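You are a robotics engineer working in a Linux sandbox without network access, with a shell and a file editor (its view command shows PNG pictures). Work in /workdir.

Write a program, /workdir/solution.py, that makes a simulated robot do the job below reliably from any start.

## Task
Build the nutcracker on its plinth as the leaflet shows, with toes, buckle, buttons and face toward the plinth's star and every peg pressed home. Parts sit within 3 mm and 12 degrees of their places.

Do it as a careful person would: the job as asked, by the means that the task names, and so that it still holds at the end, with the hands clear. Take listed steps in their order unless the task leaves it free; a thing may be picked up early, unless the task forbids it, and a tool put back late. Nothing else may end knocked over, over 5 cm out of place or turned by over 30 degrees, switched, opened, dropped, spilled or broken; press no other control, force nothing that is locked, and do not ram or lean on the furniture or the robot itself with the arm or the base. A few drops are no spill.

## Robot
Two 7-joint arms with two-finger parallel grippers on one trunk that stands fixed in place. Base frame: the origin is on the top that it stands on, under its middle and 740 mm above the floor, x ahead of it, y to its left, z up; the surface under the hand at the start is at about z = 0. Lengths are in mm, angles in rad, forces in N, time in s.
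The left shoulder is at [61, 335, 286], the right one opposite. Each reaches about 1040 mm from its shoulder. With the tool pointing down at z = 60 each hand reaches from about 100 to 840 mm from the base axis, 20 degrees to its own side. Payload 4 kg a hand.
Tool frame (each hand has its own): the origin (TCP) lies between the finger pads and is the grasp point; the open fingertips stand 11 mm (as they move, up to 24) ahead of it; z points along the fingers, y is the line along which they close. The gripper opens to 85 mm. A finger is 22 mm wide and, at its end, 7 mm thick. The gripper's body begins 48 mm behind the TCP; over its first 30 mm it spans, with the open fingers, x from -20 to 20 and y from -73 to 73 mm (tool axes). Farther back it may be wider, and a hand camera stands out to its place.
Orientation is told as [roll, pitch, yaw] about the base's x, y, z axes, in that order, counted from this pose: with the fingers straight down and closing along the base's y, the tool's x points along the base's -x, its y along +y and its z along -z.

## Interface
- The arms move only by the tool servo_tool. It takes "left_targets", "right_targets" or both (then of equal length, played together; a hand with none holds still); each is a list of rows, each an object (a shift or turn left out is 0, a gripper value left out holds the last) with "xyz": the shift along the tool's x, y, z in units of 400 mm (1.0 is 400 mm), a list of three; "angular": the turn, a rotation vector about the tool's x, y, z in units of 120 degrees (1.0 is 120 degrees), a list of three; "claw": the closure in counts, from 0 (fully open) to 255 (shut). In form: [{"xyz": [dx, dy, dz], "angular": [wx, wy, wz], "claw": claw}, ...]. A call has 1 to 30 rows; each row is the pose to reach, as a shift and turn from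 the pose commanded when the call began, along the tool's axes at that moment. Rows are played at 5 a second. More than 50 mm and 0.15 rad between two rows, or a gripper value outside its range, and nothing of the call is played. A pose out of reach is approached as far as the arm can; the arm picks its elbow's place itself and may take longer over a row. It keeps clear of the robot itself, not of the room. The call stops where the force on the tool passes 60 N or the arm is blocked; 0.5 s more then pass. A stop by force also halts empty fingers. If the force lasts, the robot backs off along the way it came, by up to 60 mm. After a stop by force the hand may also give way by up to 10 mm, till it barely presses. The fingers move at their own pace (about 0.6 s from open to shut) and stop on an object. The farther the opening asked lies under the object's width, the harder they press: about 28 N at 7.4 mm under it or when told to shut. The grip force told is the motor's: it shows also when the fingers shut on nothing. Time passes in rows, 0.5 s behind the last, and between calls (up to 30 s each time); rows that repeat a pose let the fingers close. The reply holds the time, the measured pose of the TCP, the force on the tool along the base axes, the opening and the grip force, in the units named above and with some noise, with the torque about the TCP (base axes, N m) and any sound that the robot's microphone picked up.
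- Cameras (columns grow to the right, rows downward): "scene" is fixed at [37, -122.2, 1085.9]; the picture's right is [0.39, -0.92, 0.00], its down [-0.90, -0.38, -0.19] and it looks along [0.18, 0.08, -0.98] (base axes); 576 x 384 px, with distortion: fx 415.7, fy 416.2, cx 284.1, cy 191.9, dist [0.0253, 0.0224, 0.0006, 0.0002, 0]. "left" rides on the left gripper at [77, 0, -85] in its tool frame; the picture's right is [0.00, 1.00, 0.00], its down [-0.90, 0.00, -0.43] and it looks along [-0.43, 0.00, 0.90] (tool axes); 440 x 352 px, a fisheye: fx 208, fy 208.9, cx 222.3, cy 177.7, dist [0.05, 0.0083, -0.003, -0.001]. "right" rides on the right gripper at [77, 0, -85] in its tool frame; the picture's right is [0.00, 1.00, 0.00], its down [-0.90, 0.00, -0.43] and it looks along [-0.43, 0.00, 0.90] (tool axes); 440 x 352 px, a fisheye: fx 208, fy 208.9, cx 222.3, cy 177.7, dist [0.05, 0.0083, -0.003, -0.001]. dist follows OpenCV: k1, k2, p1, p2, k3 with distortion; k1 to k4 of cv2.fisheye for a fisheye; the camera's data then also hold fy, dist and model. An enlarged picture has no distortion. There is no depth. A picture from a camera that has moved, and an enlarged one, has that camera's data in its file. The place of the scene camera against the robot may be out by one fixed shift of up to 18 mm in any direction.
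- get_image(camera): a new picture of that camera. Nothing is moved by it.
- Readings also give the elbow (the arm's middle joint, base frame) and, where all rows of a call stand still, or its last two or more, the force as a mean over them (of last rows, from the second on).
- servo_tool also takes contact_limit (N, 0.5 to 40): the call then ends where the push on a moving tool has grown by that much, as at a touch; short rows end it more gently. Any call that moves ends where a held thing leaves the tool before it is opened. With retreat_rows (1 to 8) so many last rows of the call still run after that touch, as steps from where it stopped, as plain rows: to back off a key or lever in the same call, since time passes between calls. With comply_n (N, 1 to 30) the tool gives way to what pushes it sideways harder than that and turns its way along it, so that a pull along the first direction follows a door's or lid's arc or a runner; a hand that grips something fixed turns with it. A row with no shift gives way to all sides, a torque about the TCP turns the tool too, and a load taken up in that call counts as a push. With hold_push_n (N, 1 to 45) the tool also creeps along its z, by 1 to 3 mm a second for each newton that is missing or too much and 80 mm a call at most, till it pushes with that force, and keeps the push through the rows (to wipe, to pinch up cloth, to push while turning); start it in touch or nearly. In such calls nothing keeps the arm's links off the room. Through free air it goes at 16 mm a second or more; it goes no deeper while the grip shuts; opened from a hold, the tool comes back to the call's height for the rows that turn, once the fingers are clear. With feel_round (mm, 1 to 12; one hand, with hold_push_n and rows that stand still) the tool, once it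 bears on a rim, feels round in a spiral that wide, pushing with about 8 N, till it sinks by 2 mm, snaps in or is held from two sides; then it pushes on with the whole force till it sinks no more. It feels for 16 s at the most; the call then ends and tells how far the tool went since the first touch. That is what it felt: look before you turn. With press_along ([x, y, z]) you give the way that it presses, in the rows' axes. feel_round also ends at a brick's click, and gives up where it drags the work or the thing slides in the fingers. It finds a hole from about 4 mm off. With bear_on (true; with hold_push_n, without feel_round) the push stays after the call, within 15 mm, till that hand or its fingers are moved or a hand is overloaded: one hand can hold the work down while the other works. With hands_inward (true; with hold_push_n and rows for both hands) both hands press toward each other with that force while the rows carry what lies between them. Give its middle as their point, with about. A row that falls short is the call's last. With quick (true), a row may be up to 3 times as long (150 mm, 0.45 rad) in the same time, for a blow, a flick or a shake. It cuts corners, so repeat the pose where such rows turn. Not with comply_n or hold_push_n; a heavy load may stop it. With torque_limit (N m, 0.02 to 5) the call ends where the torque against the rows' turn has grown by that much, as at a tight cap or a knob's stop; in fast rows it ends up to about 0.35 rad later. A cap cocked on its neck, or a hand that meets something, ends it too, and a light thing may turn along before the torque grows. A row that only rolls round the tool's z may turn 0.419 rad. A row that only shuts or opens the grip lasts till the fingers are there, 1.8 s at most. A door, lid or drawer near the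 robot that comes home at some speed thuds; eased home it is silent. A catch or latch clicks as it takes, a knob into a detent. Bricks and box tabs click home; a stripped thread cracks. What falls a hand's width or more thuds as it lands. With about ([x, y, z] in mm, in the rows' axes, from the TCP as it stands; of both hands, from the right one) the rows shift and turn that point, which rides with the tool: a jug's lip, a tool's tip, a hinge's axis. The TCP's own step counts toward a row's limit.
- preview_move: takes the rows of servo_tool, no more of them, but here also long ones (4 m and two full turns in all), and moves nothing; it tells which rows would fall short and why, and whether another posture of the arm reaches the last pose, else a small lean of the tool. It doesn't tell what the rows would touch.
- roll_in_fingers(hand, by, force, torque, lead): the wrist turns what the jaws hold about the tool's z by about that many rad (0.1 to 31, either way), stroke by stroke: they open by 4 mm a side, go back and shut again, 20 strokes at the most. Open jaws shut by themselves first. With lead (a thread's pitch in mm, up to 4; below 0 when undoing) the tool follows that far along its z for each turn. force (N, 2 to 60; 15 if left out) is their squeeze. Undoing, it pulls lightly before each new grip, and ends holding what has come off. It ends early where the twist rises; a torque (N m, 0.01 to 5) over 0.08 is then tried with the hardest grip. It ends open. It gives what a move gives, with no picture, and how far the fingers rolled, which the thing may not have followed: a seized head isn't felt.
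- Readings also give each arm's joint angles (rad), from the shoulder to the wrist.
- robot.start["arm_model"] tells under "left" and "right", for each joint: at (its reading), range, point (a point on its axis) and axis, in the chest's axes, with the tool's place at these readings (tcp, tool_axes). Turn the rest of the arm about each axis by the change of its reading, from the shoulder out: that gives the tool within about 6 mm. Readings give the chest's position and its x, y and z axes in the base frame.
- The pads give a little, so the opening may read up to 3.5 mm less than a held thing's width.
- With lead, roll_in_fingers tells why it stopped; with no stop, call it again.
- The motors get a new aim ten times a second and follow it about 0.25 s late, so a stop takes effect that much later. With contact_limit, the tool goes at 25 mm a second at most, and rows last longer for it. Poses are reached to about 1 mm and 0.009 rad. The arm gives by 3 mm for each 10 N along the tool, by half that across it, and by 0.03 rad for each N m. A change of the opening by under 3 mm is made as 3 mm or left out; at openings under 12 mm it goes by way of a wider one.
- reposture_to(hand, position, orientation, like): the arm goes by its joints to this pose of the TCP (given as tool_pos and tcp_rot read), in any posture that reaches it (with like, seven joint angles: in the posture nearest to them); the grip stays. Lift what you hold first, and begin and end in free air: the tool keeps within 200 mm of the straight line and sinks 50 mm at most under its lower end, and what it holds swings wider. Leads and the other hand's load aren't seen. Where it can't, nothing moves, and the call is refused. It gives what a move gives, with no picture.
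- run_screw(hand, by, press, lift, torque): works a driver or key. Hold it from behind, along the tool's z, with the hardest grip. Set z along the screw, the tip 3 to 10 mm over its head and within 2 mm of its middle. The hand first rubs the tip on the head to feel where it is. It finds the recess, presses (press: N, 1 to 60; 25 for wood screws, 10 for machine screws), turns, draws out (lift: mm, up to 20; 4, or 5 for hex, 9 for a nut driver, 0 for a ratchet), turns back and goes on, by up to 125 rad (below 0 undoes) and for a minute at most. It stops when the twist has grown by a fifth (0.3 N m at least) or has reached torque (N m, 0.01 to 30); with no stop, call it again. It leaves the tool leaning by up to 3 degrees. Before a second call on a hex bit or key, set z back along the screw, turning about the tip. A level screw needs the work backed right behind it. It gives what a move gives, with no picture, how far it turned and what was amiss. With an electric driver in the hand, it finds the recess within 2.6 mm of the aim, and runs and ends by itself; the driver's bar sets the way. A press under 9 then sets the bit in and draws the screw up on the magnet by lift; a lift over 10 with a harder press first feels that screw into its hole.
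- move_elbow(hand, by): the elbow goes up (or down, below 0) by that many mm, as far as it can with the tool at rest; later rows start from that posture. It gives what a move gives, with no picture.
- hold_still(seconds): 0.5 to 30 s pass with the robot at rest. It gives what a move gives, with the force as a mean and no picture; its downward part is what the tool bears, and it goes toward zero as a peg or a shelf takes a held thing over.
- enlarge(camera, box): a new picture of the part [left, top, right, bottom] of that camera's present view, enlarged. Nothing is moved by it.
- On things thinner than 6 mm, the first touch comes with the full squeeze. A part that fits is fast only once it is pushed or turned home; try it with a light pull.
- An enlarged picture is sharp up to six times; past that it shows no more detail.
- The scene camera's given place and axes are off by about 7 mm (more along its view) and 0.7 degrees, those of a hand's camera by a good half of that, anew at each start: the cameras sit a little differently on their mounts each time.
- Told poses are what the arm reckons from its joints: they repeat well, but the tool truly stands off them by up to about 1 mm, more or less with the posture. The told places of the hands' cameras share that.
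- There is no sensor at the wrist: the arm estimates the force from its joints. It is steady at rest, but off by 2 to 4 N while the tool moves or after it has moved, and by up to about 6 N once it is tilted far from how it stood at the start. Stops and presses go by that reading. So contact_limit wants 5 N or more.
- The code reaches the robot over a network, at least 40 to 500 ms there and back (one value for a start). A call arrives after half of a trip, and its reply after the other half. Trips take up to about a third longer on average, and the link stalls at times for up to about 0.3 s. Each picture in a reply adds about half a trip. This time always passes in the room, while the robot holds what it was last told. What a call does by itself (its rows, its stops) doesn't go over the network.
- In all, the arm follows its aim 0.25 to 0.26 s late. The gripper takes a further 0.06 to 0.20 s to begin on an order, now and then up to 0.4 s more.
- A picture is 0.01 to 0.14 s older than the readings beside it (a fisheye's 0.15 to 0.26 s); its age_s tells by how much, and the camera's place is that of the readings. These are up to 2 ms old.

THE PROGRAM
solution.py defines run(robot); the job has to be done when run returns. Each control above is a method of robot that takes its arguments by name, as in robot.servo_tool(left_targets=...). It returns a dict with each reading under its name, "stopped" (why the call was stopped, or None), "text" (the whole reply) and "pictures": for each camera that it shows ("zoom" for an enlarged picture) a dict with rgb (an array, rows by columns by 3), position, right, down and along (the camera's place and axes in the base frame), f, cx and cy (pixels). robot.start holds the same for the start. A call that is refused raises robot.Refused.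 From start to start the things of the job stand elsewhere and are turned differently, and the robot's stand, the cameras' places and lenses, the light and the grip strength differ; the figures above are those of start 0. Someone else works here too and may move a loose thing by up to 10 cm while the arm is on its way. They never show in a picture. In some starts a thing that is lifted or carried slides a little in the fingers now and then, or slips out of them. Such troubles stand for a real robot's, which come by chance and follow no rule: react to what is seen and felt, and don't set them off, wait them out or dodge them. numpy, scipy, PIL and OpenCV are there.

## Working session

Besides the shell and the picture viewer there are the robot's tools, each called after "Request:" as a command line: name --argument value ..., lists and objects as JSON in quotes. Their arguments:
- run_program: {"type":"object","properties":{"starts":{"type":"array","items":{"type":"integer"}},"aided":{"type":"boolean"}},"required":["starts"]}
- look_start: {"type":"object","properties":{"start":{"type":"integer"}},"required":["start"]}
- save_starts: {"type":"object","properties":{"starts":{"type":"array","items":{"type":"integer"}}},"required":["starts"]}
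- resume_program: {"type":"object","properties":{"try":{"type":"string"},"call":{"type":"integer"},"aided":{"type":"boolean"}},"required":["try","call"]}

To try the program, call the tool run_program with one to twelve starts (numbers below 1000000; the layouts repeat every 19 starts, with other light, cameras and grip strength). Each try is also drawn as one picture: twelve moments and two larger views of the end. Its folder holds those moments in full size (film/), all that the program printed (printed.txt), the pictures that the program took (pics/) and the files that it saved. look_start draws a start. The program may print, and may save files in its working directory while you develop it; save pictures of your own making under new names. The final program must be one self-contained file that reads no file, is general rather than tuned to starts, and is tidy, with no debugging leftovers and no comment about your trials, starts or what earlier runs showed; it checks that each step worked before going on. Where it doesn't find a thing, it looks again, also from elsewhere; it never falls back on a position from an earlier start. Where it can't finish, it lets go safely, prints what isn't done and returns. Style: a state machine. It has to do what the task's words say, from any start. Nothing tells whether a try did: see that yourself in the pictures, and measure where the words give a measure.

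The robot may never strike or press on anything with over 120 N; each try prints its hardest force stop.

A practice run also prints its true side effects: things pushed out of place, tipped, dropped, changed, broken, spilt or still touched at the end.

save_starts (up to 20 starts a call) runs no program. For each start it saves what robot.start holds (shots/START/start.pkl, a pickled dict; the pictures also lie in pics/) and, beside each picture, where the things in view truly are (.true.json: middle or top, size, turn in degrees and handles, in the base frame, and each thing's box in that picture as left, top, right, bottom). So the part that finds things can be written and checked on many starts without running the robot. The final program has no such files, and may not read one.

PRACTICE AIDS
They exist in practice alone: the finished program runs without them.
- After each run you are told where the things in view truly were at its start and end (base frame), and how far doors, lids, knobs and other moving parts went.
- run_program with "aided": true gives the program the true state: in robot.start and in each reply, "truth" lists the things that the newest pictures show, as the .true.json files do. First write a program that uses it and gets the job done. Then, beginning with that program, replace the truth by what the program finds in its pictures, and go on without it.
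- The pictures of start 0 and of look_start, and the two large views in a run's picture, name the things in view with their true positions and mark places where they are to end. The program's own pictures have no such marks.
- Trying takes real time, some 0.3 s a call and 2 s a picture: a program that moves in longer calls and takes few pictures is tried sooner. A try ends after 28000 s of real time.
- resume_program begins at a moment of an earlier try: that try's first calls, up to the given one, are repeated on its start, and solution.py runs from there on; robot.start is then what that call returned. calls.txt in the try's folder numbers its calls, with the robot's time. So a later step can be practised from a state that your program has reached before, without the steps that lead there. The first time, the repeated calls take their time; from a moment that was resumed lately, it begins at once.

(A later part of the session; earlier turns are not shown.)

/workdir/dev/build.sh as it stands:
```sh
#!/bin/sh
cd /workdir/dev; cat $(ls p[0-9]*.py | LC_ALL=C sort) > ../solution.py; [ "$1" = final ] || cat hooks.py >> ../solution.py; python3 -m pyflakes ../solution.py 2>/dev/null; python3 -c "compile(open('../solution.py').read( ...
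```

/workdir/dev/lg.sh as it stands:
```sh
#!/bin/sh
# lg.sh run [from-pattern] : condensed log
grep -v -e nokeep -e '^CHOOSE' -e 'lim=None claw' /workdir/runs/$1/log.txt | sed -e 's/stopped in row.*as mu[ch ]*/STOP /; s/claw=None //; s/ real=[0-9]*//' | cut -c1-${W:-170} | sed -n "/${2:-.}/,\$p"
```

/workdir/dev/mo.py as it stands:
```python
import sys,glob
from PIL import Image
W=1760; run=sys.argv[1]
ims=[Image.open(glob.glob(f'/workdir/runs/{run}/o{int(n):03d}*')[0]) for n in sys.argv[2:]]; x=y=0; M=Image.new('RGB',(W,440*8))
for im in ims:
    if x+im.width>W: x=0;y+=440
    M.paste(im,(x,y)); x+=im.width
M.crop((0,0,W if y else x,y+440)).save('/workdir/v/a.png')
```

Request:
resume_program --try "017_start6" --call 190

```text
start 6: the program ran to its end; ended at 381 s after 31 calls; force stops 0; side effects: none; picture: runs/018_start6/film.png
truly, at the start (base frame, mm): plinth middle [328.0, -62.0, 12.0], turned 28.0 degrees; belted waist middle [277.0, 163.0, 28.0], turned -139.0 degrees; bent arm middle [397.0, -290.0, 54.0], turned -89.0 degrees; straight arm middle [411.0, -357.0, 49.0], turned -89.0 degrees; long staff middle [412.0, -463.0, 96.0], turned -89.0 degrees; booted leg middle [216.0, 338.0, 10.0], turned -9.0 degrees; booted leg middle [264.0, 234.0, 46.0], turned -91.0 degrees; buttoned coat middle [377.0, 128.0, 34.0], turned -91.0 degrees; bearded head middle [531.0, 325.0, 25.0], turned -119.0 degrees; tall hat middle [160.0, -322.0, 20.0], turned -168.0 degrees; hat plume middle [188.0, -422.0, 8.0], turned -31.0 degrees; toy drum middle [53.0, -451.0, 18.0], turned -63.0 degrees; nutcracker leaflet middle [575.0, -85.0, 133.0], turned -90.0 degrees; head board middle [351.0, -369.0, 37.0], turned -89.0 degrees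; body board middle [329.0, 197.0, 8.0], turned -91.0 degrees
truly, at the end (base frame, mm): plinth middle [328.0, -62.0, 12.0], turned 28.0 degrees; belted waist middle [277.0, 163.0, 28.0], turned -139.0 degrees; bent arm middle [397.0, -290.0, 54.0], turned -89.0 degrees; straight arm middle [411.0, -357.0, 49.0], turned -89.0 degrees; long staff middle [412.0, -463.0, 96.0], turned -89.0 degrees; booted leg middle [313.0, -62.0, 55.0], turned 22.0 degrees; booted leg middle [264.0, 234.0, 46.0], turned -91.0 degrees; buttoned coat middle [377.0, 128.0, 34.0], turned -91.0 degrees; bearded head middle [531.0, 325.0, 25.0], turned -119.0 degrees; tall hat middle [160.0, -322.0, 20.0], turned -168.0 degrees; hat plume middle [188.0, -422.0, 8.0], turned -31.0 degrees; toy drum middle [53.0, -451.0, 18.0], turned -63.0 degrees; nutcracker leaflet middle [575.0, -85.0, 133.0], turned -90.0 degrees; body board middle [329.0, 197.0, 8.0], turned -91.0 degrees; head board middle [351.0, -369.0, 37.0], turned -89.0 degrees
```

```bash
cd /workdir/dev; W=220 ./lg.sh 018_start6
```

```text
VERIFY first leg #190 t=350
   gauge o001 off [0.1 0.4 0.4] 9.3 fig [ 0.1 -0.3 -0.1] first 0.66/1.2 best[2] 0.67/1.2 moved [0.8 8.9]
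PRESS first leg #193 t=349
    push #197 3.4/4 3.4/6 3.1/10 3.1/12 3.0/14 1.9/15 1.1/15 -0.0/15 -0.0/17 -0.1/22 -0.1/24 -0.1/27 -0.1/29 -0.1/31 -0.1/36 -0.2/38 -0.2/41 side [0.2 0.3] F [-5.4 -3.8 40.9]
VERIFY first leg #218 t=379
   gauge o002 off [0.  0.2 0.1] 5.2 fig [-0.4  0.1  0.1] first 0.70/1.2 best[0] 0.70/1.2 moved [0.8 5. ]
END t 380.4 real 269 calls 221 cpu 2 rss 122 /workdir/runs/018_start6 2 True
```

```bash
cd /workdir/dev; ./build.sh; df -h /workdir | tail -1; du -sh ../runs
```

```text
2435 ../solution.py
/dev/vda        252G  6.3G   75G   8% /
4.9G	../runs
```

Request:
run_program --starts '[10,11,12,13,14,15,16,17,18]'

```text
start 10: the program ran to its end; ended at 1129 s after 697 calls; force stops 0; side effects: none; picture: runs/019_start10/film.png
truly, at the start (base frame, mm): plinth middle [431.0, 4.0, 12.0], turned -61.0 degrees; belted waist middle [253.0, 197.0, 24.0], turned -180.0 degrees; bent arm middle [422.0, -241.0, 54.0], turned -90.0 degrees; straight arm middle [435.0, -308.0, 49.0], turned -90.0 degrees; long staff middle [435.0, -415.0, 96.0], turned -90.0 degrees; booted leg middle [221.0, 372.0, 10.0], turned 32.0 degrees; booted leg middle [309.0, 285.0, 46.0], turned -90.0 degrees; buttoned coat middle [425.0, 181.0, 34.0], turned -90.0 degrees; bearded head middle [540.0, 245.0, 17.0], turned -88.0 degrees; tall hat middle [227.0, -200.0, 20.0], turned 151.0 degrees; hat plume middle [248.0, -422.0, 8.0], turned -138.0 degrees; toy drum middle [184.0, -332.0, 18.0], turned 88.0 degrees; head board middle [375.0, -320.0, 37.0], turned -90.0 degrees; nutcracker leaflet middle [625.0, 4.0, 133.0], turned -90.0 degrees; body board middle [375.0, 250.0, 8.0], turned -90.0 degrees
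truly, at the end (base frame, mm): plinth middle [431.0, 4.0, 12.0], turned -61.0 degrees; belted waist middle [442.0, 10.0, 99.0], turned -60.0 degrees; bent arm middle [415.0, 31.0, 141.0], turned -60.0 degrees; straight arm middle [458.0, -18.0, 136.0], turned -60.0 degrees; long staff middle [399.0, 31.0, 105.0], turned -64.0 degrees; booted leg middle [431.0, 19.0, 55.0], turned -61.0 degrees; booted leg middle [443.0, -4.0, 55.0], turned -61.0 degrees; buttoned coat middle [442.0, 10.0, 131.0], turned -60.0 degrees; bearded head middle [442.0, 10.0, 175.0], turned -61.0 degrees; tall hat middle [442.0, 10.0, 216.0], turned -111.0 degrees; hat plume middle [442.0, 10.0, 251.0], turned -76.0 degrees; toy drum middle [434.0, -45.0, 32.0], turned 22.0 degrees; head board middle [375.0, -320.0, 37.0], turned -90.0 degrees; body board middle [375.0, 250.0, 8.0], turned -90.0 degrees
The nutcracker is built.

start 11: the program ran to its end; ended at 1666 s after 909 calls; force stops 0; side effects: none; picture: runs/019_start11/film.png
truly, at the start (base frame, mm): plinth middle [312.0, -14.0, 12.0], turned 10.0 degrees; belted waist middle [350.0, 180.0, 28.0], turned -93.0 degrees; bent arm middle [424.0, -249.0, 54.0], turned -87.0 degrees; straight arm middle [441.0, -315.0, 49.0], turned -87.0 degrees; long staff middle [447.0, -421.0, 96.0], turned -87.0 degrees; booted leg middle [251.0, 200.0, 11.0], turned 59.0 degrees; booted leg middle [308.0, 260.0, 46.0], turned -90.0 degrees; buttoned coat middle [423.0, 155.0, 34.0], turned -90.0 degrees; bearded head middle [623.0, 237.0, 17.0], turned 61.0 degrees; tall hat middle [317.0, -243.0, 31.0], turned -87.0 degrees; hat plume middle [258.0, -364.0, 8.0], turned -140.0 degrees; toy drum middle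 [176.0, -348.0, 18.0], turned 23.0 degrees; head board middle [382.0, -329.0, 37.0], turned -87.0 degrees; body board middle [373.0, 224.0, 8.0], turned -90.0 degrees; nutcracker leaflet middle [625.0, -35.0, 133.0], turned -90.0 degrees
truly, at the end (base frame, mm): plinth middle [312.0, -14.0, 12.0], turned 10.0 degrees; belted waist middle [308.0, 1.0, 99.0], turned 8.0 degrees; bent arm middle [278.0, -15.0, 142.0], turned 8.0 degrees; straight arm middle [340.0, 7.0, 136.0], turned 8.0 degrees; long staff middle [208.0, -72.0, 20.0], turned -102.0 degrees; booted leg middle [322.0, -4.0, 56.0], turned 7.0 degrees; booted leg middle [298.0, -8.0, 56.0], turned 13.0 degrees; buttoned coat middle [308.0, 2.0, 131.0], turned 8.0 degrees; bearded head middle [307.0, 4.0, 175.0], turned 7.0 degrees; tall hat middle [307.0, 5.0, 216.0], turned -141.0 degrees; hat plume middle [306.0, 6.0, 251.0], turned 32.0 degrees; toy drum middle [359.0, -28.0, 32.0], turned 10.0 degrees; head board middle [382.0, -330.0, 37.0], turned -87.0 degrees
staff: the hand met something
staff: the figure is not where it was
staff: the table cannot be looked over
staff: no place to look from
staff: no place to look from
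staff: no place to look from
staff: no place to look from
staff: no place to look from
staff: no place to look from
staff: no place to look from
staff: no place to look from
staff: no place to look from
Not done: staff

start 12: the program ran to its end; ended at 1285 s after 787 calls; force stops 0; side effects: none; picture: runs/019_start12/film.png
truly, at the start (base frame, mm): plinth middle [296.0, -17.0, 12.0], turned 12.0 degrees; belted waist middle [253.0, 262.0, 23.0], turned 78.0 degrees; bent arm middle [422.0, -191.0, 54.0], turned -90.0 degrees; straight arm middle [435.0, -258.0, 49.0], turned -90.0 degrees; long staff middle [435.0, -365.0, 96.0], turned -90.0 degrees; booted leg middle [249.0, 354.0, 10.0], turned 12.0 degrees; booted leg middle [309.0, 335.0, 46.0], turned -90.0 degrees; buttoned coat middle [425.0, 231.0, 34.0], turned -90.0 degrees; bearded head middle [478.0, 473.0, 17.0], turned 96.0 degrees; tall hat middle [119.0, -201.0, 20.0], turned 175.0 degrees; hat plume middle [252.0, -377.0, 8.0], turned -48.0 degrees; toy drum middle [315.0, -260.0, 23.0], turned -90.0 degrees; nutcracker leaflet middle [614.0, 63.0, 133.0], turned -93.0 degrees; body board middle [375.0, 300.0, 8.0], turned -90.0 degrees; head board middle [375.0, -270.0, 37.0], turned -90.0 degrees
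truly, at the end (base frame, mm): plinth middle [296.0, -17.0, 12.0], turned 12.0 degrees; belted waist middle [294.0, -4.0, 99.0], turned 12.0 degrees; bent arm middle [265.0, -24.0, 141.0], turned 12.0 degrees; straight arm middle [325.0, 2.0, 136.0], turned 12.0 degrees; long staff middle [260.0, -39.0, 105.0], turned -49.0 degrees; booted leg middle [307.0, -8.0, 55.0], turned 11.0 degrees; booted leg middle [282.0, -13.0, 55.0], turned 12.0 degrees; buttoned coat middle [294.0, -4.0, 131.0], turned 12.0 degrees; bearded head middle [294.0, -4.0, 175.0], turned 12.0 degrees; tall hat middle [294.0, -4.0, 216.0], turned -177.0 degrees; hat plume middle [294.0, -4.0, 251.0], turned 67.0 degrees; toy drum middle [343.0, -29.0, 32.0], turned -121.0 degrees; body board middle [375.0, 300.0, 8.0], turned -90.0 degrees; head board middle [376.0, -270.0, 37.0], turned -90.0 degrees
first leg: the fingers did not close on it
head: it has moved
The nutcracker is built.

start 13: the program ran to its end; ended at 1221 s after 727 calls; force stops 0; side effects: none; picture: runs/019_start13/film.png
truly, at the start (base frame, mm): plinth middle [336.0, -77.0, 12.0], turned -177.0 degrees; belted waist middle [347.0, 163.0, 28.0], turned -179.0 degrees; bent arm middle [447.0, -298.0, 54.0], turned -92.0 degrees; straight arm middle [457.0, -366.0, 49.0], turned -92.0 degrees; long staff middle [453.0, -472.0, 96.0], turned -92.0 degrees; booted leg middle [233.0, 123.0, 10.0], turned 13.0 degrees; booted leg middle [309.0, 235.0, 46.0], turned -90.0 degrees; buttoned coat middle [425.0, 131.0, 34.0], turned -90.0 degrees; bearded head middle [510.0, 453.0, 17.0], turned 57.0 degrees; tall hat middle [304.0, -209.0, 20.0], turned 176.0 degrees; hat plume middle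 [245.0, -455.0, 8.0], turned -135.0 degrees; toy drum middle [205.0, -377.0, 18.0], turned 73.0 degrees; nutcracker leaflet middle [632.0, -94.0, 133.0], turned -90.0 degrees; body board middle [375.0, 200.0, 8.0], turned -90.0 degrees; head board middle [397.0, -375.0, 37.0], turned -92.0 degrees
truly, at the end (base frame, mm): plinth middle [336.0, -77.0, 12.0], turned -177.0 degrees; belted waist middle [337.0, -89.0, 99.0], turned -176.0 degrees; bent arm middle [369.0, -73.0, 141.0], turned -176.0 degrees; straight arm middle [305.0, -91.0, 136.0], turned -176.0 degrees; long staff middle [376.0, -60.0, 105.0], turned -36.0 degrees; booted leg middle [350.0, -83.0, 55.0], turned -177.0 degrees; booted leg middle [323.0, -84.0, 55.0], turned -174.0 degrees; buttoned coat middle [337.0, -89.0, 131.0], turned -176.0 degrees; bearded head middle [337.0, -89.0, 175.0], turned -175.0 degrees; tall hat middle [337.0, -89.0, 216.0], turned 177.0 degrees; hat plume middle [337.0, -89.0, 251.0], turned -52.0 degrees; toy drum middle [291.0, -58.0, 32.0], turned -153.0 degrees; head board middle [396.0, -375.0, 37.0], turned -92.0 degrees
drum: it is not where it was seen
head: the hand met something
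plume: reposture_to was refused: it found no way there; nothing moved
The nutcracker is built.

start 14: the program ran to its end; ended at 1684 s after 836 calls; force stops 0; side effects: none; picture: runs/019_start14/film.png
truly, at the start (base frame, mm): plinth middle [398.0, 4.0, 12.0], turned -22.0 degrees; belted waist middle [343.0, 179.0, 28.0], turned -38.0 degrees; bent arm middle [427.0, -248.0, 54.0], turned -92.0 degrees; straight arm middle [438.0, -316.0, 49.0], turned -92.0 degrees; long staff middle [435.0, -422.0, 96.0], turned -92.0 degrees; booted leg middle [228.0, 192.0, 10.0], turned -156.0 degrees; booted leg middle [309.0, 285.0, 46.0], turned -90.0 degrees; buttoned coat middle [425.0, 181.0, 34.0], turned -90.0 degrees; bearded head middle [551.0, 248.0, 17.0], turned 110.0 degrees; tall hat middle [250.0, -184.0, 20.0], turned 169.0 degrees; hat plume middle [252.0, -399.0, 8.0], turned -47.0 degrees; toy drum middle [222.0, -340.0, 15.0], turned -94.0 degrees; body board middle [375.0, 250.0, 8.0], turned -90.0 degrees; head board middle [378.0, -325.0, 37.0], turned -92.0 degrees; nutcracker leaflet middle [622.0, -13.0, 133.0], turned -92.0 degrees
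truly, at the end (base frame, mm): plinth middle [399.0, 4.0, 12.0], turned -22.0 degrees; belted waist middle [404.0, 15.0, 99.0], turned -22.0 degrees; bent arm middle [368.0, 15.0, 141.0], turned -22.0 degrees; straight arm middle [434.0, 3.0, 136.0], turned -22.0 degrees; long staff middle [356.0, 5.0, 105.0], turned -25.0 degrees; booted leg middle [413.0, 5.0, 55.0], turned -21.0 degrees; booted leg middle [389.0, 15.0, 55.0], turned -22.0 degrees; buttoned coat middle [404.0, 15.0, 131.0], turned -22.0 degrees; bearded head middle [404.0, 15.0, 175.0], turned -22.0 degrees; tall hat middle [404.0, 15.0, 216.0], turned 74.0 degrees; hat plume middle [404.0, 15.0, 251.0], turned -52.0 degrees; toy drum middle [431.0, -33.0, 32.0], turned 30.0 degrees; head board middle [378.0, -325.0, 37.0], turned -92.0 degrees; nutcracker leaflet middle [622.0, -13.0, 133.0], turned -92.0 degrees; body board middle [375.0, 250.0, 8.0], turned -90.0 degrees
drum: it has moved
The nutcracker is built.

start 15: the program ran to its end; ended at 1242 s after 723 calls; force stops 0; side effects: none; picture: runs/019_start15/film.png
truly, at the start (base frame, mm): plinth middle [347.0, -26.0, 12.0], turned -169.0 degrees; belted waist middle [380.0, 176.0, 28.0], turned -20.0 degrees; bent arm middle [422.0, -241.0, 54.0], turned -90.0 degrees; straight arm middle [435.0, -309.0, 49.0], turned -90.0 degrees; long staff middle [436.0, -415.0, 96.0], turned -90.0 degrees; booted leg middle [174.0, 147.0, 10.0], turned 150.0 degrees; booted leg middle [310.0, 285.0, 46.0], turned -90.0 degrees; buttoned coat middle [543.0, 260.0, 20.0], turned -103.0 degrees; bearded head middle [425.0, 330.0, 30.0], turned -90.0 degrees; tall hat middle [315.0, -230.0, 31.0], turned -90.0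 degrees; hat plume middle [253.0, -331.0, 8.0], turned 158.0 degrees; toy drum middle [157.0, -343.0, 18.0], turned 113.0 degrees; head board middle [375.0, -320.0, 37.0], turned -90.0 degrees; nutcracker leaflet middle [611.0, -48.0, 133.0], turned -90.0 degrees; body board middle [375.0, 250.0, 8.0], turned -90.0 degrees
truly, at the end (base frame, mm): plinth middle [347.0, -26.0, 12.0], turned -169.0 degrees; belted waist middle [349.0, -38.0, 99.0], turned -169.0 degrees; bent arm middle [379.0, -19.0, 141.0], turned -169.0 degrees; straight arm middle [318.0, -44.0, 136.0], turned -169.0 degrees; long staff middle [384.0, -4.0, 105.0], turned 153.0 degrees; booted leg middle [361.0, -30.0, 55.0], turned -170.0 degrees; booted leg middle [335.0, -35.0, 55.0], turned -169.0 degrees; buttoned coat middle [350.0, -38.0, 131.0], turned -169.0 degrees; bearded head middle [350.0, -38.0, 175.0], turned -171.0 degrees; tall hat middle [350.0, -38.0, 216.0], turned 9.0 degrees; hat plume middle [350.0, -38.0, 251.0], turned -97.0 degrees; toy drum middle [300.0, -13.0, 32.0], turned -125.0 degrees; head board middle [375.0, -320.0, 37.0], turned -90.0 degrees; body board middle [375.0, 250.0, 8.0], turned -90.0 degrees
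The nutcracker is built.

start 16: the program ran to its end; ended at 1132 s after 689 calls; force stops 0; side effects: none; picture: runs/019_start16/film.png
truly, at the start (base frame, mm): plinth middle [368.0, 128.0, 12.0], turned 177.0 degrees; belted waist middle [343.0, 419.0, 28.0], turned 91.0 degrees; bent arm middle [422.0, -41.0, 54.0], turned -90.0 degrees; straight arm middle [435.0, -109.0, 49.0], turned -90.0 degrees; long staff middle [435.0, -215.0, 96.0], turned -90.0 degrees; booted leg middle [199.0, 309.0, 10.0], turned -159.0 degrees; booted leg middle [220.0, 452.0, 10.0], turned -110.0 degrees; buttoned coat middle [426.0, 382.0, 34.0], turned -91.0 degrees; bearded head middle [428.0, 531.0, 30.0], turned -91.0 degrees; tall hat middle [160.0, -230.0, 20.0], turned -91.0 degrees; hat plume middle [315.0, -190.0, 24.0], turned -90.0 degrees; toy drum middle [164.0, -134.0, 18.0], turned -102.0 degrees; nutcracker leaflet middle [626.0, 232.0, 133.0], turned -88.0 degrees; head board middle [375.0, -120.0, 37.0], turned -90.0 degrees; body board middle [377.0, 451.0, 8.0], turned -91.0 degrees
truly, at the end (base frame, mm): plinth middle [368.0, 128.0, 12.0], turned 177.0 degrees; belted waist middle [367.0, 116.0, 99.0], turned 177.0 degrees; bent arm middle [401.0, 128.0, 141.0], turned 177.0 degrees; straight arm middle [335.0, 117.0, 136.0], turned 177.0 degrees; long staff middle [409.0, 141.0, 105.0], turned -82.0 degrees; booted leg middle [380.0, 121.0, 55.0], turned 177.0 degrees; booted leg middle [354.0, 122.0, 55.0], turned 177.0 degrees; buttoned coat middle [368.0, 116.0, 131.0], turned 177.0 degrees; bearded head middle [368.0, 116.0, 175.0], turned 176.0 degrees; tall hat middle [368.0, 116.0, 216.0], turned 32.0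 degrees; hat plume middle [368.0, 116.0, 251.0], turned 57.0 degrees; toy drum middle [325.0, 152.0, 32.0], turned -152.0 degrees; body board middle [377.0, 451.0, 8.0], turned -91.0 degrees
The nutcracker is built.

start 17: the program ran to its end; ended at 1229 s after 705 calls; force stops 0; side effects: none; picture: runs/019_start17/film.png
truly, at the start (base frame, mm): plinth middle [312.0, -38.0, 12.0], turned 42.0 degrees; belted waist middle [270.0, 185.0, 28.0], turned -90.0 degrees; bent arm middle [358.0, -239.0, 54.0], turned -84.0 degrees; straight arm middle [379.0, -304.0, 49.0], turned -84.0 degrees; long staff middle [391.0, -410.0, 96.0], turned -84.0 degrees; booted leg middle [196.0, 308.0, 10.0], turned 6.0 degrees; booted leg middle [260.0, 285.0, 46.0], turned -90.0 degrees; buttoned coat middle [375.0, 181.0, 34.0], turned -90.0 degrees; bearded head middle [375.0, 330.0, 30.0], turned -90.0 degrees; tall hat middle [164.0, -256.0, 20.0], turned 160.0 degrees; hat plume middle [201.0, -364.0, 8.0], turned 159.0 degrees; toy drum middle [260.0, -318.0, 23.0], turned -84.0 degrees; nutcracker leaflet middle [566.0, -11.0, 133.0], turned -88.0 degrees; head board middle [320.0, -322.0, 37.0], turned -84.0 degrees; body board middle [325.0, 250.0, 8.0], turned -90.0 degrees
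truly, at the end (base frame, mm): plinth middle [312.0, -39.0, 12.0], turned 42.0 degrees; belted waist middle [304.0, -29.0, 99.0], turned 42.0 degrees; bent arm middle [289.0, -61.0, 141.0], turned 42.0 degrees; straight arm middle [328.0, -8.0, 136.0], turned 42.0 degrees; long staff middle [390.0, -410.0, 96.0], turned -84.0 degrees; booted leg middle [317.0, -25.0, 55.0], turned 43.0 degrees; booted leg middle [298.0, -43.0, 55.0], turned 42.0 degrees; buttoned coat middle [304.0, -29.0, 131.0], turned 42.0 degrees; bearded head middle [304.0, -29.0, 175.0], turned 43.0 degrees; tall hat middle [304.0, -29.0, 216.0], turned -88.0 degrees; hat plume middle [102.0, -365.0, 7.0], turned 151.0 degrees; toy drum middle [359.0, -25.0, 32.0], turned -95.0 degrees; head board middle [320.0, -322.0, 37.0], turned -84.0 degrees; body board middle [325.0, 250.0, 8.0], turned -90.0 degrees
plume: the fingers did not close on it
plume: it is not where it was seen
plume: it is not where it was seen
plume: no place to look from
plume: no place to look from
plume: no place to look from
plume: no place to look from
plume: no place to look from
plume: no place to look from
plume: no place to look from
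plume: no place to look from
plume: no place to look from
plume: no place to look from
plume: no place to look from
Not done: plume, staff

start 18: the program ran to its end; ended at 1999 s after 1043 calls; force stops 0; side effects: none; picture: runs/019_start18/film.png
truly, at the start (base frame, mm): plinth middle [343.0, 40.0, 12.0], turned -12.0 degrees; belted waist middle [275.0, 291.0, 28.0], turned -127.0 degrees; bent arm middle [368.0, -175.0, 54.0], turned -89.0 degrees; straight arm middle [382.0, -242.0, 49.0], turned -89.0 degrees; long staff middle [383.0, -348.0, 96.0], turned -89.0 degrees; booted leg middle [259.0, 395.0, 46.0], turned -90.0 degrees; booted leg middle [150.0, 357.0, 10.0], turned -100.0 degrees; buttoned coat middle [374.0, 126.0, 20.0], turned -10.0 degrees; bearded head middle [502.0, 455.0, 17.0], turned 149.0 degrees; tall hat middle [121.0, -233.0, 20.0], turned 10.0 degrees; hat plume middle [165.0, -277.0, 8.0], turned -121.0 degrees; toy drum middle [168.0, -325.0, 15.0], turned 89.0 degrees; nutcracker leaflet middle [559.0, 35.0, 133.0], turned -87.0 degrees; head board middle [322.0, -254.0, 37.0], turned -89.0 degrees; body board middle [325.0, 300.0, 8.0], turned -90.0 degrees
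truly, at the end (base frame, mm): plinth middle [344.0, 40.0, 12.0], turned -12.0 degrees; belted waist middle [346.0, 52.0, 99.0], turned -12.0 degrees; bent arm middle [311.0, 45.0, 141.0], turned -12.0 degrees; straight arm middle [377.0, 45.0, 136.0], turned -12.0 degrees; long staff middle [301.0, 33.0, 105.0], turned -35.0 degrees; booted leg middle [358.0, 44.0, 55.0], turned -11.0 degrees; booted leg middle [332.0, 49.0, 55.0], turned -11.0 degrees; buttoned coat middle [346.0, 52.0, 131.0], turned -12.0 degrees; bearded head middle [346.0, 52.0, 175.0], turned -13.0 degrees; tall hat middle [346.0, 52.0, 216.0], turned 44.0 degrees; hat plume middle [346.0, 52.0, 251.0], turned 103.0 degrees; toy drum middle [382.0, 9.0, 32.0], turned 41.0 degrees; head board middle [322.0, -254.0, 37.0], turned -89.0 degrees; nutcracker leaflet middle [559.0, 35.0, 133.0], turned -87.0 degrees; body board middle [325.0, 300.0, 8.0], turned -90.0 degrees
coat: it does not show in the hand
coat: the hand met something
coat: the hand met something
coat: it does not show in the hand
plume: the hand fell short
The nutcracker is built.
```

```bash
cd /workdir/dev; W=190 ./lg.sh 019_start11 'LOCATE staff' | head -44; echo; W=190 ./lg.sh 019_start17 'LOCATE plume' | head -34
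```

```text
LOCATE staff #796 t=1482
   pin o082 inf [ 446.8 -421.4   95.7] tilt 0 first 0.86/1.8 best[2] 0.88/1.9
PICK staff #804 t=1497
   plan r c=1.7 g=1.5 w=14+13.0 as=0 at=[  2.6  -1.5 171.8] lean 0/0 (-41, -15, 24)
   follow o083 first 0.65/1.4 best[1] 0.66/1.9 moved [1.  0.4]
INSPECT staff #813 t=1518
   follow o084 first 0.65/1.3 best[2] 0.53/1.6 moved [0.7 0.1]
CARRY staff #815 t=1519
   plan r c=0.1 g=0.0 w=15+None as=0 at=[  2.   -0.9 171.9] lean -1/0 (-41, -15, 24)
ALIGN staff #821 t=1535
   gauge o085 off [-28.5  -6.1 170.7] 10.6 fig [-0.5  0.2 -0.9] first 0.47/0.4 best[3] 0.59/0.8 moved [16.   8.7]
CARRY staff #825 t=1538
   plan r c=0.1 g=0.0 w=15+None as=0 at=[  3.5  -1.  178.5] lean -1/10 (-41, -15, 24)
ALIGN staff #827 t=1542
   gauge o086 off [  2.9   0.2 173.7] 1.5 fig [ 0.  -0.2 -0.4] first 0.50/2.5 best[1] 0.52/2.4 moved [1.2 1.5]
    #832 r lim=9 w=14.1 F=[ 3.  -1.5  2.4] off=[  0.7   0.3 139.8] STOP 
RECOVER staff #832 t=1548 the hand met something
INSPECT staff #833 t=1550
   follow o087 first 0.52/2.4 best[0] 0.52/2.4 moved [1.5 1.2]
CARRY staff #835 t=1551
   plan r c=0.1 g=0.0 w=15+None as=0 at=[  1.   -0.5 178.9] lean -1/8 (-41, -15, 24)
ALIGN staff #837 t=1554
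   gauge o088 off [  3.1   0.4 173.1] 2.4 fig [ 0.4  0.2 -0. ] first 0.58/2.2 best[2] 0.54/2.5 moved [0.9 2.2]
   gauge o089 off [  2.8   0.8 126.1] 1.2 fig [-0.4 -0.3  0.5] first 0.58/1.5 best[1] 0.62/1.7 moved [1.3 0.8]
   gauge o090 off [  0.1  -0.8 126.8] 0.3 fig [-0.1  0.5  0.3] first 0.57/1.5 best[1] 0.61/1.7 moved [0.8 0.4]
   gauge o091 off [22.6  5.4 30.9] 5.0 fig [ 0.1 -0.1  1.9] first 0.55/0.9 best[2] 0.73/1.2 moved [18.8  4.8]
   gauge o092 off [18.9  4.6 28.7] 3.7 fig [-0.3  0.1  0.1] first 0.56/0.4 best[1] 0.64/0.4 moved [11.3  3.8]
   gauge o093 off [ 7.   4.1 24.5] 1.2 fig [ 0.6 -0.  -0.2] first 0.51/0.2 best[3] 0.53/0.7 moved [2.1 0.5]
INSERT staff #863 t=1587
    #865 r lim=7 w=14.1 F=[3.9 0.7 1.4] off=[ 2.1  3.1 15.7] STOP 
    #866 r lim=7 w=14.1 F=[4.1 1.  1.6] off=[ 0.9  1.9 15.9] STOP 
    #869 r lim=7 w=14.1 F=[2.9 1.9 1.9] off=[ 1.8  1.5 16.3] STOP 
    #870 r lim=7 w=14.1 F=[3.4 1.6 3.9] off=[ 2.   0.5 16.2] STOP 
    #873 r lim=7 w=14.1 F=[3.8 2.4 1.4] off=[ 1.5  0.5 16.3] STOP 
    #874 r lim=7 w=14.1 F=[3.4 2.5 1.4] off=[ 1.6  0.5 16.2] STOP 
    #877 r lim=7 w=14.1 F=[4.5 2.  1.8] off=[ 0.1 -0.3 16.3] STOP 
    #878 r lim=7 w=14.1 F=[3.9 2.5 1.1] off=[ 0.6 -1.  16.2] STOP 
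    #881 r lim=7 w=14.1 F=[3.6 1.4 3.4] off=[ 2.2 -2.1 16.4] STOP 
    #882 r lim=7 w=14.1 F=[ 3.3 -0.5  2.8] off=[ 2.8 -2.3 15.9] STOP 
   gauge o094 None fig [0. 0. 0.] 
RECOVER staff #886 t=1613 the figure is not where it was
SURVEY staff #894 t=1626
RECOVER staff #895 t=1629 the table cannot be looked over
SET_ASIDE staff #895 t=1629

LOCATE plume #567 t=965
   pin o059 inf [ 201.2 -363.8    6.9] tilt 90 first 0.69/2.4 best[1] 0.71/2.4
PICK plume #576 t=984
   plan l c=20.3 g=5.9 w=6+9.0 as=4 at=[  6.9 -22.4  -9.3] lean 15/15 [358.8 158.5  22.8]
   plan None
   follow o060 first 0.88/2.7 moved [2.2 0.6]
RECOVER plume #588 t=1014 the fingers did not close on it
LOCATE plume #590 t=1017
   pin o061 None [ 102.5 -365.2    6.6] tilt 90 
RECOVER plume #601 t=1040 it is not where it was seen
SURVEY plume #601 t=1040
TAKE_STOCK plume #629 t=1088
   [ -50.  715. -665.  605.] figure [311.9 -38.1  -0.2] [array([ 320.6, -321.8,   36.5]), array([324.8, 249.9,   7.8])]
   plume [ 699.7 -454.2    6. ] tilt 91; staff [ 390.6 -410.1   96.9] tilt 0
LOCATE plume #643 t=1113
   pin o065 None [ 703.3 -445.3    6.6] tilt 92 first 0.04/1.9 best[0] 0.04/1.9
RECOVER plume #651 t=1128 it is not where it was seen
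SURVEY plume #651 t=1128
TAKE_STOCK plume #680 t=1169
   [ -50.  715. -665.  605.] figure [311.7 -37.9  -0.1] [array([ 320.2, -322.1,   36.3]), array([324.8, 250.3,   7.7])]
   plume [ 701.  -201.1    6.7] tilt 104; staff [ 390.6 -409.3   95.2] tilt 1
LOCATE plume #701 t=1215
RECOVER plume #701 t=1215 no place to look from
LOCATE plume #701 t=1215
RECOVER plume #701 t=1215 no place to look from
LOCATE plume #701 t=1215
RECOVER plume #701 t=1215 no place to look from
LOCATE plume #701 t=1215
RECOVER plume #701 t=1215 no place to look from
LOCATE plume #701 t=1215
RECOVER plume #701 t=1215 no place to look from
LOCATE plume #701 t=1215
RECOVER plume #701 t=1215 no place to look from
LOCATE plume #701 t=1215
```

```bash
cd /workdir/dev; python3 mo.py 019_start11 85 86 90 91 92 93; sed -n '820,864p' ../runs/019_start11/calls.txt | awk '{printf "%s ", $0} END{print ""}' | cut -c1-1500
```

```text
820 1532.3 s reposture_to 821 1534.7 s reposture_to 822 1536.0 s hold_still 823 1536.3 s enlarge 824 1537.7 s hold_still 825 1538.0 s enlarge 826 1540.5 s reposture_to 827 1541.9 s reposture_to 828 1543.2 s hold_still 829 1543.5 s enlarge 830 1544.9 s hold_still 831 1545.2 s enlarge 832 1548.4 s servo_tool 833 1549.9 s servo_tool 834 1551.3 s hold_still 835 1551.5 s enlarge 836 1553.1 s reposture_to 837 1554.3 s reposture_to 838 1555.6 s hold_still 839 1555.9 s enlarge 840 1557.3 s hold_still 841 1557.6 s enlarge 842 1561.2 s servo_tool 843 1562.5 s hold_still 844 1562.8 s enlarge 845 1563.3 s enlarge 846 1565.0 s servo_tool 847 1566.3 s hold_still 848 1566.6 s enlarge 849 1567.0 s enlarge 850 1568.9 s servo_tool 851 1574.1 s servo_tool 852 1575.4 s hold_still 853 1575.8 s enlarge 854 1576.2 s enlarge 855 1578.5 s servo_tool 856 1579.8 s hold_still 857 1580.0 s enlarge 858 1580.5 s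 enlarge 859 1582.8 s servo_tool 860 1584.2 s hold_still 861 1584.5 s enlarge 862 1584.9 s enlarge 863 1586.8 s servo_tool 864 1588.0 s servo_tool 
```

View /workdir/v/a.png

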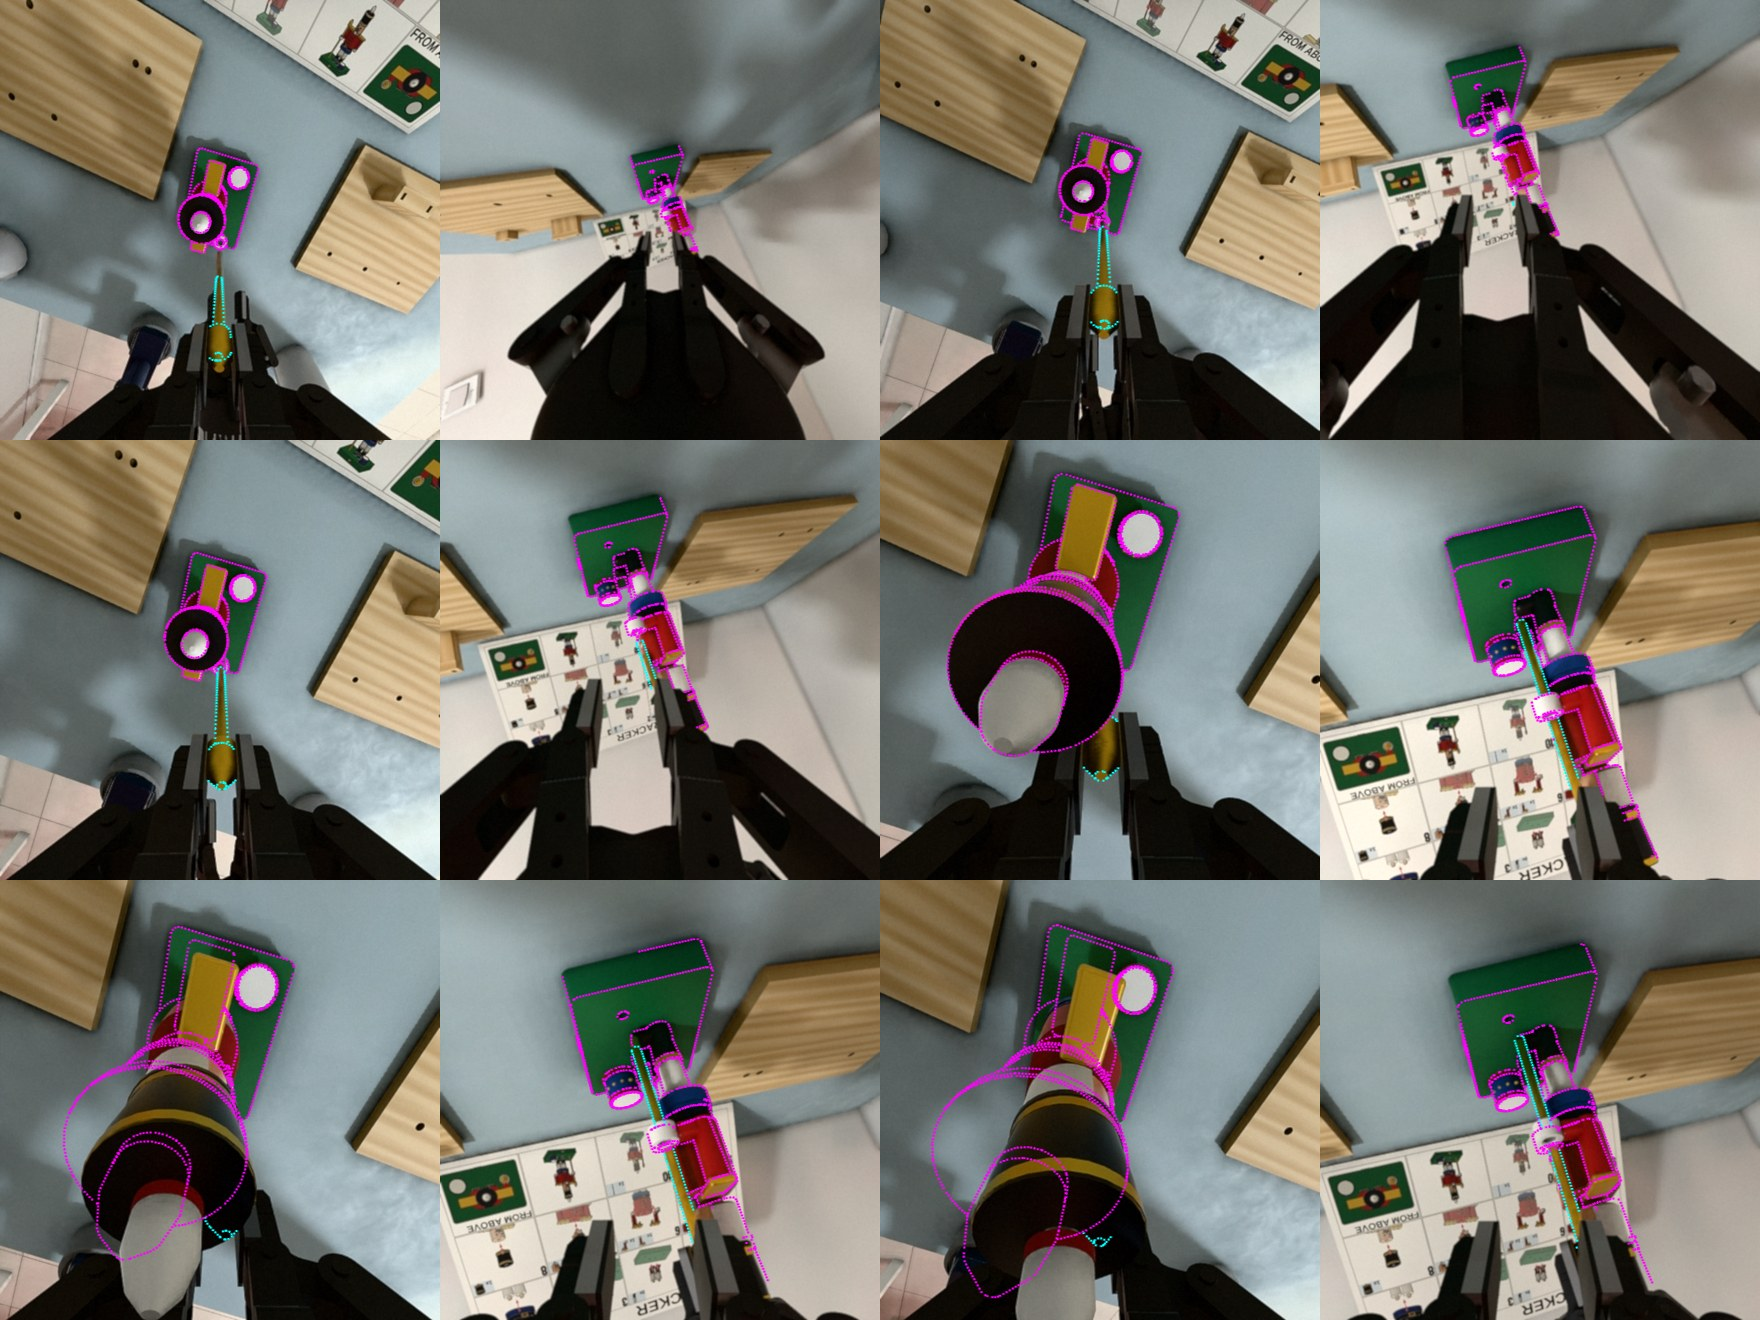

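```bash
cd /workdir/dev; python3 mo.py 019_start17 59 60 61; grep -A8 'PICK plume' ../runs/019_start17/log.txt | head -9 | cut -c1-150
```

```text
PICK plume #576 t=984 real=970
   plan l c=20.3 g=5.9 w=6+9.0 as=4 at=[  6.9 -22.4  -9.3] lean 15/15 [358.8 158.5  22.8]
   plan None
    #577 l lim=None claw=201 w=18.5 F=[-1.   1.5  1. ] off=  
   follow o060 first 0.88/2.7 moved [2.2 0.6]
    #587 l lim=None claw=255 w=0.0 F=[-0.7  1.  -0.8] off=  
    #588 l lim=None claw=201 w=18.0 F=[-0.7  1.1 -0.7] off=  
RECOVER plume #588 t=1014 real=991 the fingers did not close on it
CHOOSE plume #590 t=1017 real=992
```

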